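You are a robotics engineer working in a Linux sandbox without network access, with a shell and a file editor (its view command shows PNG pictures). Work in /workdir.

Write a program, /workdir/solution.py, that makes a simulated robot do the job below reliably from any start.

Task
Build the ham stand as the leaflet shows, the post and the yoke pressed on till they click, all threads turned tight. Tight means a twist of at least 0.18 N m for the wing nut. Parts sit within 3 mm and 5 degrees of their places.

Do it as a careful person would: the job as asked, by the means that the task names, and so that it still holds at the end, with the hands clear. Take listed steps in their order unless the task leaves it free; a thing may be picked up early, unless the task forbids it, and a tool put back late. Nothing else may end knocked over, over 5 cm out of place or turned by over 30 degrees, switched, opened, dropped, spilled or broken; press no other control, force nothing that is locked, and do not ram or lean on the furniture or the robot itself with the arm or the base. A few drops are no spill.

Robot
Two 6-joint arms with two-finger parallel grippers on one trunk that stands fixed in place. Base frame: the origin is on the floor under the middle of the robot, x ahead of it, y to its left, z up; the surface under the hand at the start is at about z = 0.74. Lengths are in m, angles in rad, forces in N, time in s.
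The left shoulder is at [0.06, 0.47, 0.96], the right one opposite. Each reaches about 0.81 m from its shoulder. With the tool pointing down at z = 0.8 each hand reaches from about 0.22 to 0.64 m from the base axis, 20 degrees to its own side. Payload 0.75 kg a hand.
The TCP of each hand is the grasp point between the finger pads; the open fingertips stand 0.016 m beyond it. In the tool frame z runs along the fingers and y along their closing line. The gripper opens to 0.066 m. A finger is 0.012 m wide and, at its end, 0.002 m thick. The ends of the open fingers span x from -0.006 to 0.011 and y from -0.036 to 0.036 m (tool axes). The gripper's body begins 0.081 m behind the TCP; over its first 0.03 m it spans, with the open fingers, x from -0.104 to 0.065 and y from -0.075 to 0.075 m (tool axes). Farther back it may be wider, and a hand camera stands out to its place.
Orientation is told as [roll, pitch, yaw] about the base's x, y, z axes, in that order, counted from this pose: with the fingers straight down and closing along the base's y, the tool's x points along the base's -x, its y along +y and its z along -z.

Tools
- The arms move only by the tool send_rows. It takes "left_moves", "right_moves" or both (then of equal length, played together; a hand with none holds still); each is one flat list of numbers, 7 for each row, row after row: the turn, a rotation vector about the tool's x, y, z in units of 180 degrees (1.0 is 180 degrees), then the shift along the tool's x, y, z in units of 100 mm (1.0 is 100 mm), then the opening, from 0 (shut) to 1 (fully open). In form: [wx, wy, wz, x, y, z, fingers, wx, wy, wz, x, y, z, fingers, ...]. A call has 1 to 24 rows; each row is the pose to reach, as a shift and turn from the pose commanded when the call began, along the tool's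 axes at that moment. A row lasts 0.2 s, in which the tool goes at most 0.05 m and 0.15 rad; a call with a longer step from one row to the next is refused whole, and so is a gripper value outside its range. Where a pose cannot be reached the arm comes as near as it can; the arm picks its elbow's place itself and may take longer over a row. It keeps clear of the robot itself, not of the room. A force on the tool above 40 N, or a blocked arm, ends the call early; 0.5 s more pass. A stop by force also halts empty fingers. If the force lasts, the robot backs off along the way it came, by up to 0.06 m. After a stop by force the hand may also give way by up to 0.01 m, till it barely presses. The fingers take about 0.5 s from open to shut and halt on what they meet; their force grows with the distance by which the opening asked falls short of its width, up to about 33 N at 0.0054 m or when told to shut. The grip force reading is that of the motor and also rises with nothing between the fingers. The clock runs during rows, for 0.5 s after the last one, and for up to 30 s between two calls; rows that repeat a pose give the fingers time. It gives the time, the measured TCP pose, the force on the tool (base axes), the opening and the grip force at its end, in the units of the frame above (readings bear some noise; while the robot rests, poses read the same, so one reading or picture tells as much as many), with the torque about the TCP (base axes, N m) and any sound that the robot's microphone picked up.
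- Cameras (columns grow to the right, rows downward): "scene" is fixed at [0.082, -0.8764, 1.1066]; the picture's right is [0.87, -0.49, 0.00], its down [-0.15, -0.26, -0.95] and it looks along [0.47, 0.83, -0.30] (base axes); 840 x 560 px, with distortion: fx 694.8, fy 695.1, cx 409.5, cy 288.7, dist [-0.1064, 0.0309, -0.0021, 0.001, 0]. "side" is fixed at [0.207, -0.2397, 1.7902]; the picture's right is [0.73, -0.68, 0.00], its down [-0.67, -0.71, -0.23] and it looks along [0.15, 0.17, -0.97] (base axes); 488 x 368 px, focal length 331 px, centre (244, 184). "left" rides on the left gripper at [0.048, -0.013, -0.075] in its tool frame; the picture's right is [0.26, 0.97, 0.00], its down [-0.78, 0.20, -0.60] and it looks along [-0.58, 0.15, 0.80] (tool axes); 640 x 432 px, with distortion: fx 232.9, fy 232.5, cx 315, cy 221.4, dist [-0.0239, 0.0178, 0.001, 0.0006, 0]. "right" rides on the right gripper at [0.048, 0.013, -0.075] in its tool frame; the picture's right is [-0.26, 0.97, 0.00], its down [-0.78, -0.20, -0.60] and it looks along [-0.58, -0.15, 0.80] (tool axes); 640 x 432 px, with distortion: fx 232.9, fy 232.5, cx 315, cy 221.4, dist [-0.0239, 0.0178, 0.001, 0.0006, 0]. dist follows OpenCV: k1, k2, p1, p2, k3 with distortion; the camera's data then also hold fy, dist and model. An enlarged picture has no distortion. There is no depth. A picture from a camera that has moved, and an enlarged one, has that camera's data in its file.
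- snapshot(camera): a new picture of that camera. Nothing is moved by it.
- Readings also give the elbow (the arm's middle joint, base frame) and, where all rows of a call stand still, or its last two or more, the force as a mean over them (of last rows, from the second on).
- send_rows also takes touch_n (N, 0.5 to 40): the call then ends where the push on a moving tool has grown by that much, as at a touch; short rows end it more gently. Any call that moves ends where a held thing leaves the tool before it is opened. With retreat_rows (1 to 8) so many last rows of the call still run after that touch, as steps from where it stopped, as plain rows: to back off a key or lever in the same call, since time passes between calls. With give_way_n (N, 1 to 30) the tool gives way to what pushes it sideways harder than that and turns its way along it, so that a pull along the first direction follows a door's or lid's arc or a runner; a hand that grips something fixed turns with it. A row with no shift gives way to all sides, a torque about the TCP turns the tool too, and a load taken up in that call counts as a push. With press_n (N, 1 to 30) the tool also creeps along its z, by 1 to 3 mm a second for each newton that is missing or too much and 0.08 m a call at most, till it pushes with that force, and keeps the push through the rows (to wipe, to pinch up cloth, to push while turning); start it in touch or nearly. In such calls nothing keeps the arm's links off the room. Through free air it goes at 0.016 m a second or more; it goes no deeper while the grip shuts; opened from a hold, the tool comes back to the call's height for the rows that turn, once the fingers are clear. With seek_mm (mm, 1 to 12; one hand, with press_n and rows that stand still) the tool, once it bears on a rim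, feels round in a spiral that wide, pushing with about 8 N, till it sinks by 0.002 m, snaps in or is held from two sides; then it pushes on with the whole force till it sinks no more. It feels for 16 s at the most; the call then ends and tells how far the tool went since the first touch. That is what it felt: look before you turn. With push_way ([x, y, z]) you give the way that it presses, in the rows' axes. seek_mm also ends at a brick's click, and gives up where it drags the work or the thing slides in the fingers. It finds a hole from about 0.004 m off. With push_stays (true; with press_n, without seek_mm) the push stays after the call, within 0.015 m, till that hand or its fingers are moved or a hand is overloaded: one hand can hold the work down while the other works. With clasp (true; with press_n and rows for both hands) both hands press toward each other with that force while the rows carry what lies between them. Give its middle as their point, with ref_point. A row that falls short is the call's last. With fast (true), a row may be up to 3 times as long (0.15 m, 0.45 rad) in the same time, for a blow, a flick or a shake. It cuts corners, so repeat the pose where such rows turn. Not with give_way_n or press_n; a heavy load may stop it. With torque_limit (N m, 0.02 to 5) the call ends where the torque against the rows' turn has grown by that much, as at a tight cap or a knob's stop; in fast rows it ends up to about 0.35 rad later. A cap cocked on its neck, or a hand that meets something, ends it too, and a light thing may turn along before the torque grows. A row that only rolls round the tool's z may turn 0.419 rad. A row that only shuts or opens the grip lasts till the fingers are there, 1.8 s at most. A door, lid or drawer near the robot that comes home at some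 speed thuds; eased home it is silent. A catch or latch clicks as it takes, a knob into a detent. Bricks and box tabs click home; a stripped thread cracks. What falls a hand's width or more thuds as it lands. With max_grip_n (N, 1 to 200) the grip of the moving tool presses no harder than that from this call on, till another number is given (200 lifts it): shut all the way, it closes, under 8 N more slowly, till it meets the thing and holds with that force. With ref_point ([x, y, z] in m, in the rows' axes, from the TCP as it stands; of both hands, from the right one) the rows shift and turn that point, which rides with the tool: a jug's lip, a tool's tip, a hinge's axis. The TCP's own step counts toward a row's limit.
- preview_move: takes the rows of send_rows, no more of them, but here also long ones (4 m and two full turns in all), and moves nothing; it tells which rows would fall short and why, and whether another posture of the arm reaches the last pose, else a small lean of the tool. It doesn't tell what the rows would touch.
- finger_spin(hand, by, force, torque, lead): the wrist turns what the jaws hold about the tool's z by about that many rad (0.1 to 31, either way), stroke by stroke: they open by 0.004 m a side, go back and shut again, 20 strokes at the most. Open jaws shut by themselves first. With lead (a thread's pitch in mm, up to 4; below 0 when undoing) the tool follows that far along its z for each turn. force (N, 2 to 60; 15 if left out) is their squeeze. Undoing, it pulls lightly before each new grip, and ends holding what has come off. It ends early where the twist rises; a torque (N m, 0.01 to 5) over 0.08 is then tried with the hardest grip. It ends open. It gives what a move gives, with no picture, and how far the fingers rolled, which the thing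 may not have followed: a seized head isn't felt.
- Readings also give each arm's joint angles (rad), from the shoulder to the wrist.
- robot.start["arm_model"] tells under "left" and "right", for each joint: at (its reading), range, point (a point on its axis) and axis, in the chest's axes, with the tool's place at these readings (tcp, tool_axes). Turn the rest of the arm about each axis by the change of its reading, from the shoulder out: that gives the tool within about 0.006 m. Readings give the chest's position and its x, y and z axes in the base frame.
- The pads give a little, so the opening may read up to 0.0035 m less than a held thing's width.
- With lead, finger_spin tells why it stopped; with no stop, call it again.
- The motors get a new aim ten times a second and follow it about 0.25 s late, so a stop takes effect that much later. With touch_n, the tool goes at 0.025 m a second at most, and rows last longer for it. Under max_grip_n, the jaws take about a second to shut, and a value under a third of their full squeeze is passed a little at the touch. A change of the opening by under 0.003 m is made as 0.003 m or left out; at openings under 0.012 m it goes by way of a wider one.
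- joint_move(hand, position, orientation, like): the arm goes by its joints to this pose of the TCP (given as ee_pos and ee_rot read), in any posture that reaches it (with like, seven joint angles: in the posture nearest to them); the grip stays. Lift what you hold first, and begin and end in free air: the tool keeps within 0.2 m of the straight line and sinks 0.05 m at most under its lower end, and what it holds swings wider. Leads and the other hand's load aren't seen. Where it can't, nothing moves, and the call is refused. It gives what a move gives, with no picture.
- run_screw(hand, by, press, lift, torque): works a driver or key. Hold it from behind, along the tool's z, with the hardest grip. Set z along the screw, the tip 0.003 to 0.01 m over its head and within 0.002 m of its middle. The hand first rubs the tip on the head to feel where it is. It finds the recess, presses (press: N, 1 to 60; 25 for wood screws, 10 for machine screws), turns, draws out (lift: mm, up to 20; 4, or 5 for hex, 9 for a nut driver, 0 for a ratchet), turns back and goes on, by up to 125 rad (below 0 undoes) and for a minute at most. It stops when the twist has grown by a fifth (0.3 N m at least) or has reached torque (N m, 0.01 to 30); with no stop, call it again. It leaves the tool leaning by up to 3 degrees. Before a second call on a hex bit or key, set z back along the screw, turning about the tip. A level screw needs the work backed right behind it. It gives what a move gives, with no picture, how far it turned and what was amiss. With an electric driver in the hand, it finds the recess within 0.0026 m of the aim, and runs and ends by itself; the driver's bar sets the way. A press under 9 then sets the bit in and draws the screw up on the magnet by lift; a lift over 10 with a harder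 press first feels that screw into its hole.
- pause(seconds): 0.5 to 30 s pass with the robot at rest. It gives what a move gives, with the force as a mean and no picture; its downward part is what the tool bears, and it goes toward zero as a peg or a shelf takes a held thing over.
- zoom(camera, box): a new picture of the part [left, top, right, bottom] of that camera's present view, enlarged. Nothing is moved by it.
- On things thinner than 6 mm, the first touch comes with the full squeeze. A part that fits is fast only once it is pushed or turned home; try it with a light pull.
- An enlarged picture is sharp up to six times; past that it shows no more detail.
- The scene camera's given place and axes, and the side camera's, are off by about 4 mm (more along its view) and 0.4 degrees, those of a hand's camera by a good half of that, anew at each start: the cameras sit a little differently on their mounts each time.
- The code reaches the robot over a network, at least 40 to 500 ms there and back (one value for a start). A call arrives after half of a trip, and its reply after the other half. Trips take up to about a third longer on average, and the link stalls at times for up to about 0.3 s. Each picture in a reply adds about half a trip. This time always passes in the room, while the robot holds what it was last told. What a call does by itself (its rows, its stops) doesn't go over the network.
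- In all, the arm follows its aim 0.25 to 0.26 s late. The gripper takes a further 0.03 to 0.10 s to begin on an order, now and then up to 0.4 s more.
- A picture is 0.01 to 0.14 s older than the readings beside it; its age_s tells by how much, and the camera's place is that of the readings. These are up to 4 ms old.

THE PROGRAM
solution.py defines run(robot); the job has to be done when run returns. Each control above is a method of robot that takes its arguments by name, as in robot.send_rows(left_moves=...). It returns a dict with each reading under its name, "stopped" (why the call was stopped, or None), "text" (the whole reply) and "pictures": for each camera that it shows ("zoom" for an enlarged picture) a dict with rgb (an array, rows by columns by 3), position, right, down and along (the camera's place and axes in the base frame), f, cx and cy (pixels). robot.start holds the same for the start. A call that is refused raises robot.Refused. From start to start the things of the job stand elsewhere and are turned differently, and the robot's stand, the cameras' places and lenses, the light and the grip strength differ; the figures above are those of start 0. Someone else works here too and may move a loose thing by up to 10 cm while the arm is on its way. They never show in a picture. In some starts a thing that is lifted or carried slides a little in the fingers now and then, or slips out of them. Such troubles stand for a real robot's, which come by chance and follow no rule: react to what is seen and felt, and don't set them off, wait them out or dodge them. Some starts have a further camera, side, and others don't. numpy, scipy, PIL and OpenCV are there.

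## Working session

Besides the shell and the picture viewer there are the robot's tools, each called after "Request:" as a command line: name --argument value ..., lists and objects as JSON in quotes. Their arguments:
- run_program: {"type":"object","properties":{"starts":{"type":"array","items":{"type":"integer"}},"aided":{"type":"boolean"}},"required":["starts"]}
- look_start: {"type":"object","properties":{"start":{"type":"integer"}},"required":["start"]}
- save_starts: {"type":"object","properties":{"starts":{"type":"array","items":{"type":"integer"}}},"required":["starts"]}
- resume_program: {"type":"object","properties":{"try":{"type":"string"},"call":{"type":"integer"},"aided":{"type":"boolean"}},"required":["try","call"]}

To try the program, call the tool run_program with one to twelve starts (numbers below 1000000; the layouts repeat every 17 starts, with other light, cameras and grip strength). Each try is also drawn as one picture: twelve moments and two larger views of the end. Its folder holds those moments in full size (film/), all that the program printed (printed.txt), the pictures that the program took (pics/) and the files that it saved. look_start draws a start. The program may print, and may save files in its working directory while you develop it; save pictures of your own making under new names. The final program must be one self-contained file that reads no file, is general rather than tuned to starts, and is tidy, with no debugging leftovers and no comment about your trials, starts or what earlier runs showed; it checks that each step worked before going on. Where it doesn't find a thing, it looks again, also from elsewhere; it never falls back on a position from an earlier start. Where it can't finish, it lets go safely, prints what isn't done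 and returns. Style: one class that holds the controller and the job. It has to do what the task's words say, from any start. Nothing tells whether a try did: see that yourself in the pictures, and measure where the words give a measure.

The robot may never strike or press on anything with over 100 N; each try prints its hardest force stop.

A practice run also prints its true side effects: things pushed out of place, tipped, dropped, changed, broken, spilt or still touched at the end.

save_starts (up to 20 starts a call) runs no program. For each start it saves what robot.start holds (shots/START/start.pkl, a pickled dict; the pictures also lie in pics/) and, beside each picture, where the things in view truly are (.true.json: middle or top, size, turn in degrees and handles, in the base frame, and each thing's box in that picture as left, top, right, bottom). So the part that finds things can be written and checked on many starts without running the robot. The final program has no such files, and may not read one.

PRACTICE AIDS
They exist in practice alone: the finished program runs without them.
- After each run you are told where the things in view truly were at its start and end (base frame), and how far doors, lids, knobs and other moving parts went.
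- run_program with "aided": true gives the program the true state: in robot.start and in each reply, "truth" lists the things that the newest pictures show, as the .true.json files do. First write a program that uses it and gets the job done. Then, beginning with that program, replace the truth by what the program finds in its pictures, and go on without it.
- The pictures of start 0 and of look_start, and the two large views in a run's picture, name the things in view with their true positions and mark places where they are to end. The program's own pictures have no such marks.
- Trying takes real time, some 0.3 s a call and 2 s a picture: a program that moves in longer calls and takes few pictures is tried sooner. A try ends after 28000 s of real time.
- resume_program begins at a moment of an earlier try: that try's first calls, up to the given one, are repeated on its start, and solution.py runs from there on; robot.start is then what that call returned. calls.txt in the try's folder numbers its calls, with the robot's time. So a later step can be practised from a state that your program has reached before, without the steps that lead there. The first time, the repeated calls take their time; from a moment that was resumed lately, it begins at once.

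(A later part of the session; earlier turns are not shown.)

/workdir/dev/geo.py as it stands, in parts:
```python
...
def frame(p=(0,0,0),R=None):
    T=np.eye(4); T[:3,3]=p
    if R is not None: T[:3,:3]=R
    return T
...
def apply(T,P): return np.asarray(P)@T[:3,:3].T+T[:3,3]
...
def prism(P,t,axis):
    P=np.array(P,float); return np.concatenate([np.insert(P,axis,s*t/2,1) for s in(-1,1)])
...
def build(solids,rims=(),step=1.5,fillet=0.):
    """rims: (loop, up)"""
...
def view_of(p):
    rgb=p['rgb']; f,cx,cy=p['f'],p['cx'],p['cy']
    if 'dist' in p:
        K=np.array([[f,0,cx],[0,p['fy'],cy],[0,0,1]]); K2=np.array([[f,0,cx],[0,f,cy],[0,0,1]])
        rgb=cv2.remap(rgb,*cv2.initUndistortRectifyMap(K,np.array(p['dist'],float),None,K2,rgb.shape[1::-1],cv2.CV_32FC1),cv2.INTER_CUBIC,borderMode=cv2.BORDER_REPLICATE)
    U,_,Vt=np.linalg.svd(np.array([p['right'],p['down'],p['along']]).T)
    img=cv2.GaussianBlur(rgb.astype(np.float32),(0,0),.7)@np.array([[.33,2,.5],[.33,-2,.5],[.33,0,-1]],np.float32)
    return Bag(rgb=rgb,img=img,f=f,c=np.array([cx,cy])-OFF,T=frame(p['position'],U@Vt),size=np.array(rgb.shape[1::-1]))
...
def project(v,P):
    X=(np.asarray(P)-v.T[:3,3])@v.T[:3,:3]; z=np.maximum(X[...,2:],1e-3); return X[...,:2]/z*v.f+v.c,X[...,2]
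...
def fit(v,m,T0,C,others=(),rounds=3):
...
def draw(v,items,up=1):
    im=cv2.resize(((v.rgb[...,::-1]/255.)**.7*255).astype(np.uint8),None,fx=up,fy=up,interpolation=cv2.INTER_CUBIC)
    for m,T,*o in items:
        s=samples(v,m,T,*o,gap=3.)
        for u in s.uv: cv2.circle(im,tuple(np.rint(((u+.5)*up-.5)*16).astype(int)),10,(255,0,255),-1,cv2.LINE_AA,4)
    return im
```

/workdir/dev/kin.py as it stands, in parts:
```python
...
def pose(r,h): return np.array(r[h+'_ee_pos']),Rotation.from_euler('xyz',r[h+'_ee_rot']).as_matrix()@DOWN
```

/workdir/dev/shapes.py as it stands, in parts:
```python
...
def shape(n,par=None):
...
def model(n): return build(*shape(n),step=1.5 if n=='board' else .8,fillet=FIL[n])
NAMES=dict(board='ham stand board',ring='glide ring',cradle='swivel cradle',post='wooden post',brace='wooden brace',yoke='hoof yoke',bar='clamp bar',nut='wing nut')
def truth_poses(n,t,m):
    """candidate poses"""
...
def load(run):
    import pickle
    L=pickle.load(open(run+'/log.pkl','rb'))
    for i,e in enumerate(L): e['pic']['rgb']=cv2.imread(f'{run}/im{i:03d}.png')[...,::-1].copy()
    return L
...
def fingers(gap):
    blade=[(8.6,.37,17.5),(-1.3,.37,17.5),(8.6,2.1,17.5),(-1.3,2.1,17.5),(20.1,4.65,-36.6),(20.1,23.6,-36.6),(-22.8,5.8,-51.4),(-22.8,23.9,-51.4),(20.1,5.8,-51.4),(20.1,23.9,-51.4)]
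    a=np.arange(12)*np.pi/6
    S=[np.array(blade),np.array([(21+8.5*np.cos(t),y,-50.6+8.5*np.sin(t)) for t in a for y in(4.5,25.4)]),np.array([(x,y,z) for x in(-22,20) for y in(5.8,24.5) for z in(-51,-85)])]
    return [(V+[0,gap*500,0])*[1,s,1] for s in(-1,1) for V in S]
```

```bash
cd /workdir/dev; python3 t7.py
```

```text
../runs/007_start0/log.pkl left q-joints [ 0.1 -1.8  2.2  0.6 -1.1 -0.8] [0.7 0.9 1.  0.8 1.1 0.9]
  j0 bias -0.3 dead 5.0 grav 0.00 load 0.00 res 1.7 | tau 0.00 kp 41.5 t0 -0.02 res 14.5 | creep 0.3
  j1 bias -15.1 dead 11.0 grav -2.53 load 1.76 res 2.2 | tau 5.67 kp 57.5 t0 -0.58 res 13.6 | creep 1.0
  j2 bias -11.6 dead 7.1 grav -1.08 load -0.90 res 3.4 | tau 3.38 kp 204.4 t0 -2.36 res 5.0 | creep 1.7
  j3 bias 0.5 dead 3.5 grav -13.50 load 2.06 res 2.1 | tau 0.03 kp 8.1 t0 0.01 res 38.7 | creep 0.3
  j4 bias 1.7 dead 2.4 grav -11.43 load 3.68 res 3.0 | tau -0.10 kp 28.3 t0 -0.14 res 41.8 | creep 0.4
  j5 bias -1.2 dead 4.7 grav -0.00 load -0.00 res 2.9 | tau 0.00 kp 13.0 t0 -0.02 res 4.1 | creep 0.6
../runs/007_start0/log.pkl right q-joints [ 0.2 -1.5  2.2 -0.4 -1.1  0.8] [0.8 0.9 1.  1.1 1.  1.4]
  j0 bias -0.5 dead 5.7 grav 0.00 load 0.00 res 1.6 | tau 0.00 kp 39.2 t0 -0.05 res 13.6 | creep 0.5
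  j1 bias -16.4 dead 10.9 grav -2.14 load 1.44 res 1.8 | tau 5.43 kp 30.7 t0 -0.11 res 27.5 | creep 0.5
  j2 bias -8.8 dead 7.8 grav -0.08 load 0.63 res 2.8 | tau 3.39 kp 257.5 t0 -2.14 res 4.1 | creep 1.2
  j3 bias 0.0 dead 3.4 grav -15.23 load 3.93 res 2.6 | tau 0.02 kp 5.4 t0 0.06 res 49.2 | creep 1.4
  j4 bias -1.1 dead 2.4 grav -11.81 load -0.13 res 2.8 | tau 0.00 kp 13.4 t0 -0.09 res 112.3 | creep 0.9
  j5 bias -1.0 dead 5.8 grav 0.00 load 0.00 res 3.5 | tau 0.00 kp 15.1 t0 -0.01 res 4.6 | creep -0.5
../runs/007_start7/log.pkl left q-joints [-0.1 -1.7  2.1  0.6 -0.9 -1. ] [0.8 0.9 1.1 0.9 1.  1. ]
  j0 bias -0.1 dead 4.2 grav 0.00 load 0.00 res 1.7 | tau 0.00 kp 47.3 t0 -0.03 res 12.3 | creep 0.7
  j1 bias -14.5 dead 11.1 grav -2.58 load 1.18 res 2.1 | tau 5.66 kp 66.4 t0 -0.69 res 12.3 | creep 1.0
  j2 bias -12.3 dead 7.9 grav 4.59 load 0.22 res 2.7 | tau 3.38 kp 225.8 t0 -2.73 res 4.6 | creep 1.7
  j3 bias -0.8 dead 3.2 grav -13.27 load 2.59 res 2.0 | tau 0.03 kp 17.6 t0 -0.00 res 19.0 | creep 0.8
  j4 bias 1.5 dead 3.1 grav -7.79 load 5.46 res 2.8 | tau -0.10 kp 72.4 t0 -0.06 res 16.7 | creep 1.1
  j5 bias -0.4 dead 5.2 grav 0.00 load -0.00 res 2.7 | tau -0.00 kp 15.3 t0 -0.01 res 3.1 | creep 0.7
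../runs/007_start7/log.pkl right q-joints [ 0.1 -1.6  2.1 -0.2 -1.2  0.8] [0.7 0.8 1.1 1.  1.1 1.1]
  j0 bias -0.2 dead 4.1 grav 0.00 load 0.00 res 1.9 | tau 0.00 kp 42.0 t0 0.00 res 13.2 | creep 0.6
  j1 bias -16.3 dead 10.8 grav -2.45 load 1.60 res 1.9 | tau 5.43 kp 30.9 t0 -0.17 res 28.2 | creep 1.3
  j2 bias -9.0 dead 8.7 grav -6.96 load 1.85 res 3.3 | tau 3.39 kp 232.5 t0 -2.04 res 4.7 | creep 2.4
  j3 bias -0.2 dead 2.5 grav -13.69 load 4.01 res 2.4 | tau 0.02 kp 5.1 t0 0.03 res 48.9 | creep 1.0
  j4 bias -0.8 dead 2.3 grav -7.20 load 6.94 res 3.1 | tau 0.00 kp -17.3 t0 -0.12 res 86.8 | creep 1.0
  j5 bias -0.5 dead 5.0 grav -0.00 load -0.00 res 3.6 | tau 0.00 kp 13.3 t0 -0.00 res 4.7 | creep 1.3
```

```bash
cd /workdir/dev; cat > t8.py <<'EOF'
from shapes import *
import pickle
np.set_printoptions(linewidth=200,suppress=True)
def box(x0,x1,y,z0,z1): return np.array([(x,s*y,z) for x in(x0,x1) for s in(-1,1) for z in(z0,z1)],float)
def hand(gap): return fingers(gap)+[box(-24,22,75,-96,-68),box(-24,36,45,-98,-92),box(-25,22,18,-135,-96),box(-25,25,28,-215,-135),
   prism([(-62,-135),(-52,-114),(-94,-88),(-105,-110)],46,1),box(40,64,22,-92,-68)]
ims=[]
for run in('005_start3','005_start16'):
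  for e in load('/workdir/runs/'+run):
    if e['tag']==('right','gripper'):
        v=view_of(e['pic']); T=frame(*pose(e['r'],'right')); m=build(hand(.066),step=1); f=fit(v,build(fingers(.066)+hand(.066)[6:8],step=1),T,np.diag([.008]*3+[.04]*3)**2,rounds=4)
        ims.append(draw(v,[(m,f.T)])[40:540,130:730])
cv2.imwrite('/workdir/pics/a.png',np.vstack([np.hstack(ims[k*3:k*3+3]) for k in range(2)]))
M={n:model(n) for n in NAMES}; C={n:[] for n in NAMES}; G=[]
def feat(rgb):
    L=np.log(rgb.astype(np.float32)+4); return np.dstack([L.mean(2),L[...,0]-L[...,1],L[...,1]-L[...,2]])
for s in range(17):
    st=pickle.load(open(f'../shots/{s}/start.pkl','rb'))
    for cam in('side','scene'):
        v=view_of(st['pictures'][cam]); F=feat(cv2.GaussianBlur(v.rgb,(0,0),.7)); g=(F[...,1]<-.08)&(F[...,2]>.08)&(F[...,0]>3.7); t0=np.median(F[g],0); G.append(np.r_[t0,np.percentile(F[g]-t0,[2,98],axis=0).T.ravel()])
        for t in json.load(open(f'../shots/{s}/pics/000_{cam}.true.json'))['things']:
            for n in NAMES:
                if NAMES[n]==t['name'] and cam=='side':
                    fs=[fit(v,M[n],T,np.diag([.005]*3+[.005,.005,.015])**2,rounds=1) for T in truth_poses(n,t,M[n])]; fs=[f for f in fs if f and f.score>.55]
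                    if not fs: continue
                    f=max(fs,key=lambda f:f.score); mk=np.zeros(F.shape[:2],np.uint8)
                    for S in M[n].solids: cv2.fillConvexPoly(mk,cv2.convexHull(project(v,apply(f.T,S))[0].round().astype(np.int32)),1)
                    mk=cv2.erode(mk,np.ones((3,3)))>0; C[n].append(F[mk]-t0)
G=np.array(G); print(G.min(0).round(2),G.max(0).round(2),np.median(G,0).round(2),sep='\n')
for n in C:
    if C[n]: print(n,len(C[n]),np.percentile(np.concatenate(C[n]),[5,25,50,75,95],axis=0).T.round(2).tolist())
EOF
python3 t8.py
```

```text
[ 4.16 -0.2   0.11 -0.87  0.09 -0.04  0.01 -0.07  0.02]
[ 5.03 -0.09  0.29 -0.32  0.69 -0.02  0.07 -0.02  0.16]
[ 4.8  -0.16  0.22 -0.6   0.16 -0.03  0.05 -0.04  0.04]
board 17 [[-0.81, -0.11, -0.03, 0.04, 0.24], [0.2, 0.4, 0.42, 0.44, 0.48], [-0.13, 0.14, 0.17, 0.2, 0.32]]
ring 17 [[-0.72, 0.41, 0.5, 0.54, 0.62], [0.16, 0.18, 0.19, 0.2, 0.21], [-0.14, -0.13, -0.12, -0.11, 0.04]]
cradle 15 [[-0.71, -0.11, 0.13, 0.54, 0.78], [0.14, 0.16, 0.18, 0.2, 0.22], [-0.24, -0.19, -0.13, -0.08, -0.04]]
post 14 [[-1.06, -0.65, -0.54, -0.43, -0.14], [0.19, 0.36, 0.44, 0.48, 0.51], [-0.12, -0.04, 0.0, 0.03, 0.11]]
brace 15 [[-0.75, -0.54, -0.46, -0.37, -0.01], [0.26, 0.41, 0.45, 0.49, 0.54], [-0.05, -0.02, 0.02, 0.04, 0.19]]
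yoke 14 [[-0.8, -0.18, -0.06, 0.02, 0.17], [0.22, 0.39, 0.42, 0.44, 0.48], [-0.03, 0.13, 0.17, 0.2, 0.33]]
bar 16 [[-1.15, -0.87, -0.71, -0.66, -0.42], [0.06, 0.13, 0.16, 0.18, 0.21], [-0.23, -0.18, -0.15, -0.11, 0.01]]
nut 21 [[-0.43, -0.03, 0.27, 0.54, 0.96], [0.08, 0.13, 0.15, 0.16, 0.18], [-0.26, -0.2, -0.15, -0.1, -0.02]]
```

View /workdir/pics/a.png

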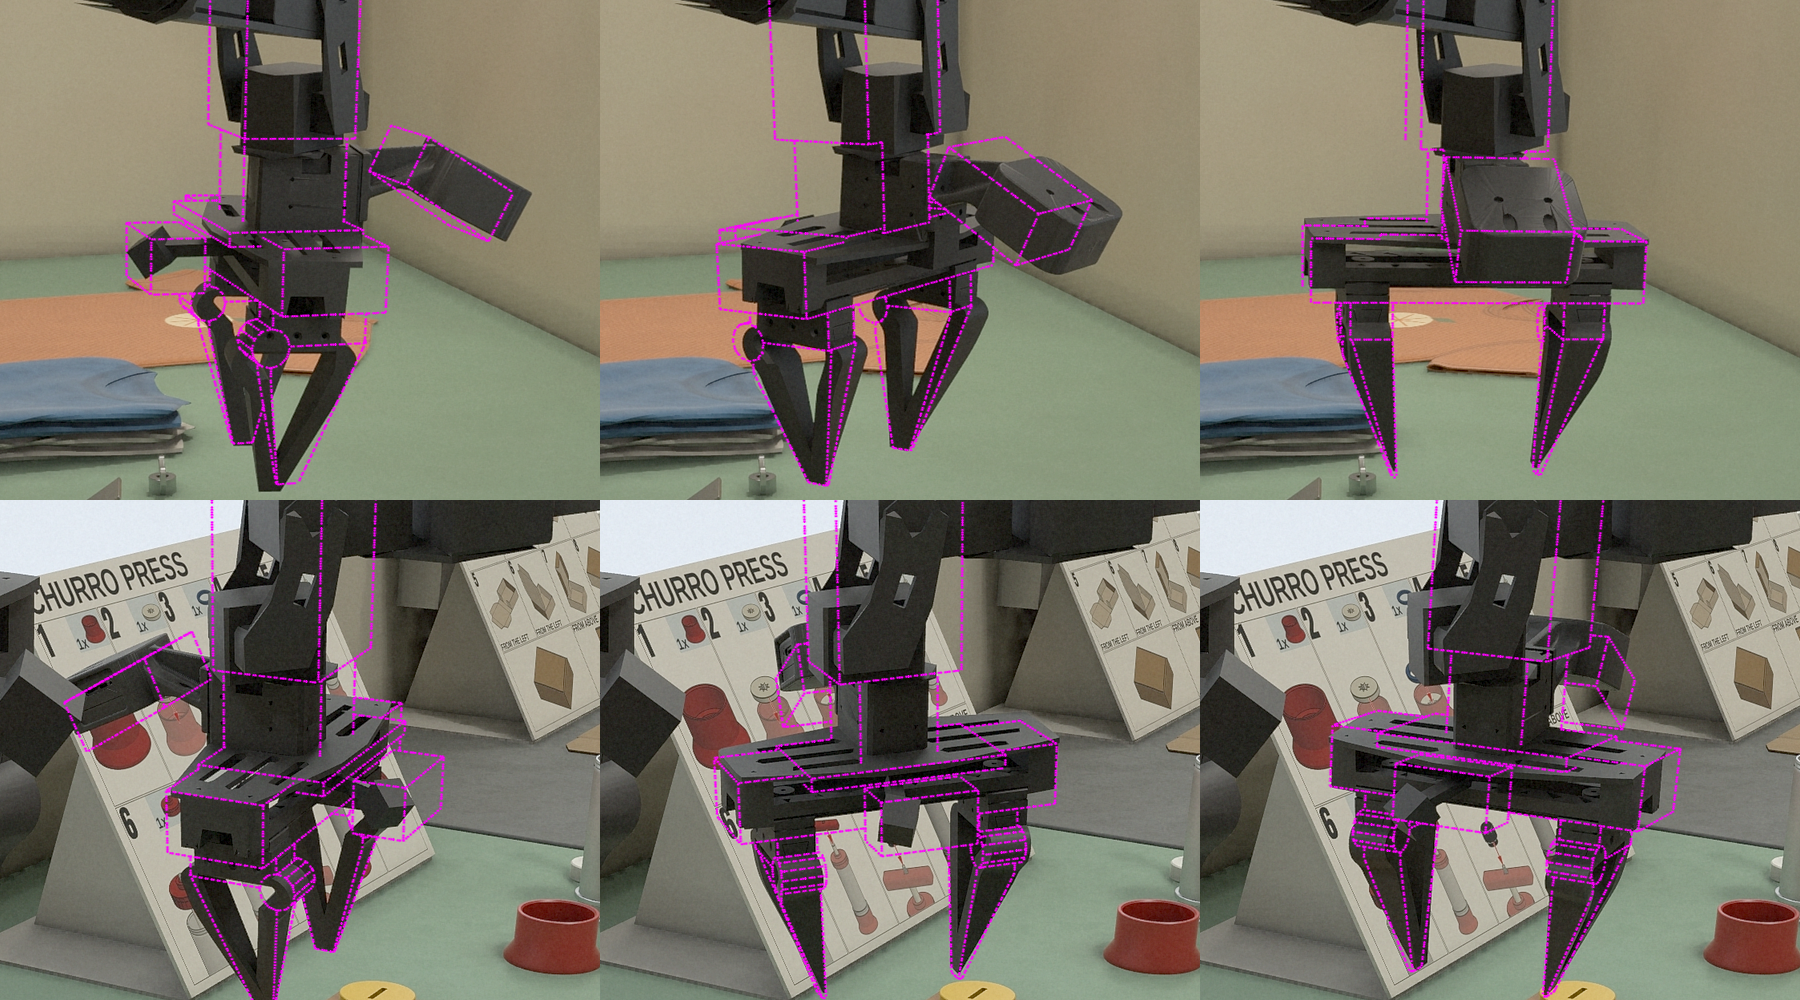

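```bash
cd /workdir; ls; ls dev runs shots | head -80; cat dev/geo.py
```

```text
dev
pics
runs
shots
solution.py
start0
tab.py
dev:
__pycache__
cal.pkl
geo.py
kin.py
par.json
shapes.py
t1.py
t2.py
t3.py
t4.py
t5.py
t6.py
t7.py
t8.py

runs:
002_start0
003_start0
004_start0
004_start13
004_start4
005_start16
005_start3
005_start9
006_start0
007_start0
007_start7

shots:
0
1
10
11
12
13
14
15
16
2
3
4
5
6
7
8
9
import numpy as np, cv2
from types import SimpleNamespace as Bag
from scipy.spatial import ConvexHull
from scipy.spatial.transform import Rotation
from kin import *
def frame(p=(0,0,0),R=None):
    T=np.eye(4); T[:3,3]=p
    if R is not None: T[:3,:3]=R
    return T
def inv(T): return frame(-T[:3,:3].T@T[:3,3],T[:3,:3].T)
def apply(T,P): return np.asarray(P)@T[:3,:3].T+T[:3,3]
def nudge(T,d): return frame(T[:3,3]+d[:3],cv2.Rodrigues(np.array(d[3:],float))[0]@T[:3,:3])
def offset(A,B): return np.r_[B[:3,3]-A[:3,3],Rotation.from_matrix(B[:3,:3]@A[:3,:3].T).as_rotvec()]
def stack(*L):
    return np.array([(x+sx*a/2,sy*b/2,z) for z,a,b,x in [(tuple(l)+(0,))[:4] for l in L] for sx in(-1,1) for sy in(-1,1)],float)
def lathe(*L,x=0,y=0,n=32):
    a=np.arange(n)*2*np.pi/n
    return np.concatenate([np.c_[x+d/2*np.cos(a),y+d/2*np.sin(a),np.full(n,z)] for z,d in L])
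def prism(P,t,axis):
    P=np.array(P,float); return np.concatenate([np.insert(P,axis,s*t/2,1) for s in(-1,1)])
def hull_edges(V):
    H=ConvexHull(V); E=[]
    for f,(tri,nb) in enumerate(zip(H.simplices,H.neighbors)):
        for k,g in enumerate(nb):
            if g>f and H.equations[f,:3]@H.equations[g,:3]<.99999: E.append((tri[k-1],tri[k-2],H.equations[f,:3],H.equations[g,:3]))
    return E,H.equations[np.unique(H.equations.round(6)+0.,axis=0,return_index=True)[1]]
def inside(planes,P,m=0.):
    return np.any([(P@E[:,:3].T+E[:,3]).max(-1)<m for E in planes],0)
def build(solids,rims=(),step=1.5,fillet=0.):
    """rims: (loop, up)"""
    hs=[hull_edges(V) for V in solids]; planes=[h[1] for h in hs]; rows=[]; base=0
    for V,(E,_) in zip(solids,hs):
        for i,j,a,b in E: rows.append((base+i,base+j,a,b,0))
        base+=len(V)
    for L,up in rims:
        for i in range(len(L)):
            rows.append((base+i,base+(i+1)%len(L),np.array(up,float),np.array(up,float),1))
        base+=len(L)
    V=np.concatenate(list(solids)+[L for L,_ in rims]); S=[]
    for i,j,a,b,rim in rows:
        l=np.linalg.norm(V[j]-V[i]); n=max(1,int(l/step))
        if l<.3: continue
        for k in range(n): S.append((i,j,(k+.5)/n,rim,l/n,*a,*b))
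    S=np.array(S); i,j=S[:,0].astype(int),S[:,1].astype(int); P=V[i]+(V[j]-V[i])*S[:,2:3]; t=V[j]-V[i]; t/=np.linalg.norm(t,axis=1)[:,None]
    a,b=S[:,5:8],S[:,8:11]; an=(np.arange(36)+.37)*np.pi/18
    ring=P[:,None]+.1*(a[:,None]*np.cos(an)[:,None]+np.cross(t,a)[:,None]*np.sin(an)[:,None])
    fill=inside(planes,ring).mean(1); own=.5-np.arccos(np.clip((a*b).sum(1),-1,1))/2/np.pi
    rim=S[:,3]>0; bare=fill<own+.04
    keep=rim|bare|((abs(fill-.5)>.06)&(fill<.94))
    crease=rim|~bare|((a*b).sum(1)<.9)
    k=keep
    return Bag(V=V/1e3,i=i[k],j=j[k],u=S[k,2],P=P[k]/1e3,t=t[k],a=a[k],b=b[k],crease=crease[k],round=(bare&~rim)[k]*fillet/1e3,len=S[k,4]/1e3,
               planes=[E*[1,1,1,1e-3] for E in planes],solids=[s/1e3 for s in solids])
def hidden(planes,eye,P,margin=-1e-4):
    """segment eye->P passes through a solid"""
    out=np.zeros(len(P),bool); d=P-eye
    for E in planes:
        s=E[:,:3]@eye+E[:,3]-margin; k=d@E[:,:3].T
        with np.errstate(divide='ignore',invalid='ignore'): t=-s/k
        lo=np.where(k<0,t,0).max(1).clip(0); hi=np.where(k>=0,t,1).min(1).clip(None,1)
        out|=lo<hi
    return out
def view_of(p):
    rgb=p['rgb']; f,cx,cy=p['f'],p['cx'],p['cy']
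    if 'dist' in p:
        K=np.array([[f,0,cx],[0,p['fy'],cy],[0,0,1]]); K2=np.array([[f,0,cx],[0,f,cy],[0,0,1]])
        rgb=cv2.remap(rgb,*cv2.initUndistortRectifyMap(K,np.array(p['dist'],float),None,K2,rgb.shape[1::-1],cv2.CV_32FC1),cv2.INTER_CUBIC,borderMode=cv2.BORDER_REPLICATE)
    U,_,Vt=np.linalg.svd(np.array([p['right'],p['down'],p['along']]).T)
    img=cv2.GaussianBlur(rgb.astype(np.float32),(0,0),.7)@np.array([[.33,2,.5],[.33,-2,.5],[.33,0,-1]],np.float32)
    return Bag(rgb=rgb,img=img,f=f,c=np.array([cx,cy])-OFF,T=frame(p['position'],U@Vt),size=np.array(rgb.shape[1::-1]))
OFF=0.5
def project(v,P):
    X=(np.asarray(P)-v.T[:3,3])@v.T[:3,:3]; z=np.maximum(X[...,2:],1e-3); return X[...,:2]/z*v.f+v.c,X[...,2]
def samples(v,m,T,others=(),gap=3.):
    eye=apply(inv(T),v.T[:3,3]); d=eye-m.P; fa,fb=(d*m.a).sum(1)>0,(d*m.b).sum(1)>0
    k=np.flatnonzero((fa!=fb)|(fa&fb&m.crease))
    P=apply(T,m.P[k]); uv,z=project(v,P); e=project(v,P+m.t[k]@T[:3,:3].T*1e-4)[0]-uv; l=np.linalg.norm(e,axis=1)
    ok=(z>.02)&(uv>3).all(1)&(uv<v.size-4).all(1)&(l>.25e-4*v.f/z)
    px=l*1e4*m.len[k]*ok; c=np.cumsum(px)/gap; ok&=np.diff(np.r_[0,np.floor(c)])>0
    k,P,uv,e,l=k[ok],P[ok],uv[ok],e[ok],l[ok]
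    ok=~hidden(m.planes,eye,m.P[k])
    for pl,To,mg in others: 
        I=inv(To); ok&=~hidden(pl,apply(I,v.T[:3,3]),apply(I,P),mg)
    k,P,uv,e,l=k[ok],P[ok],uv[ok],e[ok],l[ok]
    a,b=m.a[k],m.b[k]; mid=a+b; sil=(fa!=fb)[k]
    o=np.cross(m.t[k],d[k]); o*=np.sign((o*mid).sum(1))[:,None]; o=np.where(sil[:,None],o,mid); o/=np.linalg.norm(o,axis=1)[:,None]+1e-12
    sh=m.round[k,None]*(o-mid/(1+(a*b).sum(1))[:,None].clip(.5))
    P=P+sh@T[:3,:3].T; uv,z=project(v,P)
    t=e/l[:,None]; n=np.c_[-t[:,1],t[:,0]]
    g=np.c_[n*v.f,-((uv-v.c)*n).sum(1)]/z[:,None]@v.T[:3,:3].T
    return Bag(k=k,P=P,uv=uv,n=n,t=t,sil=sil,sh=sh,J=np.c_[g,np.cross(P-T[:3,3],g)])
def profiles(v,s,reach):
    o=np.arange(-reach-1,reach+2,dtype=np.float32); acc=0
    for w in(-1.5,0,1.5):
        q=(s.uv[:,None]+s.n[:,None]*o[:,None]+s.t[:,None]*w).astype(np.float32)
        acc=acc+cv2.remap(v.img,q[...,0],q[...,1],cv2.INTER_LINEAR,borderMode=cv2.BORDER_REPLICATE)/3
    G=np.linalg.norm(acc[:,2:]-acc[:,:-2],axis=2); L=cv2.blur(acc[:,1:-1,0],(7,1))
    peak=np.zeros_like(G,bool); peak[:,1:-1]=(G[:,1:-1]>G[:,:-2])&(G[:,1:-1]>=G[:,2:])
    Gm,Gp=np.roll(G,1,1),np.roll(G,-1,1)
    at=o[1:-1]+np.clip(.5*(Gm-Gp)/np.minimum(Gm+Gp-2*G,-1e-6),-.5,.5)
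    c=G/(L+25); return at,np.where(peak,c*c/(c*c+.1**2),0)
def coarse(v,s,C,rng):
    sd=np.sqrt(np.einsum('ij,jk,ik->i',s.J,C,s.J)); reach=int(np.clip(3*np.percentile(sd,90),4,70))
    _,W=profiles(v,s,reach); L=np.linalg.cholesky(C); A=s.J@L; rows=np.arange(len(A))
    pop=rng.normal(size=(1500,6)); pop[0]=0; wid=max(1.2,reach/10); sp=.5
    for it in range(7):
        r=int(2.5*wid); S=np.max([np.roll(np.pad(W,((0,0),(r+1,r+1))),k,1)*np.exp(-.5*(k/wid)**2) for k in range(-r,r+1)],0)
        idx=np.clip(np.rint(pop@A.T).astype(int)+reach+r+1,0,S.shape[1]-1)
        sc=S[rows,idx].mean(1)-.003*(pop*pop).sum(1); top=pop[np.argsort(-sc)[:40]]
        D=np.linalg.cholesky(np.linalg.inv(A.T@A/len(A)/(1.0*wid)**2+np.eye(6)/sp**2))
        pop=np.r_[top,np.repeat(top,20,0)+rng.normal(size=(800,6))@D.T*.6]; wid=max(1.2,wid*.7); sp*=.8
    return L@top[0]
def match(v,s,reach):
    at,W=profiles(v,s,int(reach*2)+2); sc=W*np.exp(-.5*(at/reach)**2); b=sc.argmax(1); r=np.arange(len(b))
    return at[r,b],W[r,b]
def fit(v,m,T0,C,others=(),rounds=3):
    rng=np.random.default_rng(0); T=T0; Ci=np.linalg.inv(C)
    for k in range(rounds):
        s=samples(v,m,T,others,5.)
        if len(s.k)<12: return None
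        T=nudge(T,coarse(v,s,C*.3**k,rng))
    for reach in(2.5,2,1.5,1.2,1.2):
        s=samples(v,m,T,others)
        if len(s.k)<12: return None
        r,w0=match(v,s,reach); d=np.zeros(6); e0=offset(T0,T)
        for _ in range(4):
            w=w0/(1+((r-s.J@d)/(.5*reach))**2)**2; H=(s.J.T*w)@s.J
            d=np.linalg.solve(H+Ci,(s.J.T*w)@r-Ci@e0)
        T=nudge(T,d)
    res=r-s.J@d
    return Bag(T=T,H=H,n=len(r),score=np.mean(w0*np.exp(-.5*res**2)),rms=np.sqrt((w*res**2).sum()/w.sum()),s=s,r=r,w=w)
def draw(v,items,up=1):
    im=cv2.resize(((v.rgb[...,::-1]/255.)**.7*255).astype(np.uint8),None,fx=up,fy=up,interpolation=cv2.INTER_CUBIC)
    for m,T,*o in items:
        s=samples(v,m,T,*o,gap=3.)
        for u in s.uv: cv2.circle(im,tuple(np.rint(((u+.5)*up-.5)*16).astype(int)),10,(255,0,255),-1,cv2.LINE_AA,4)
    return im
```

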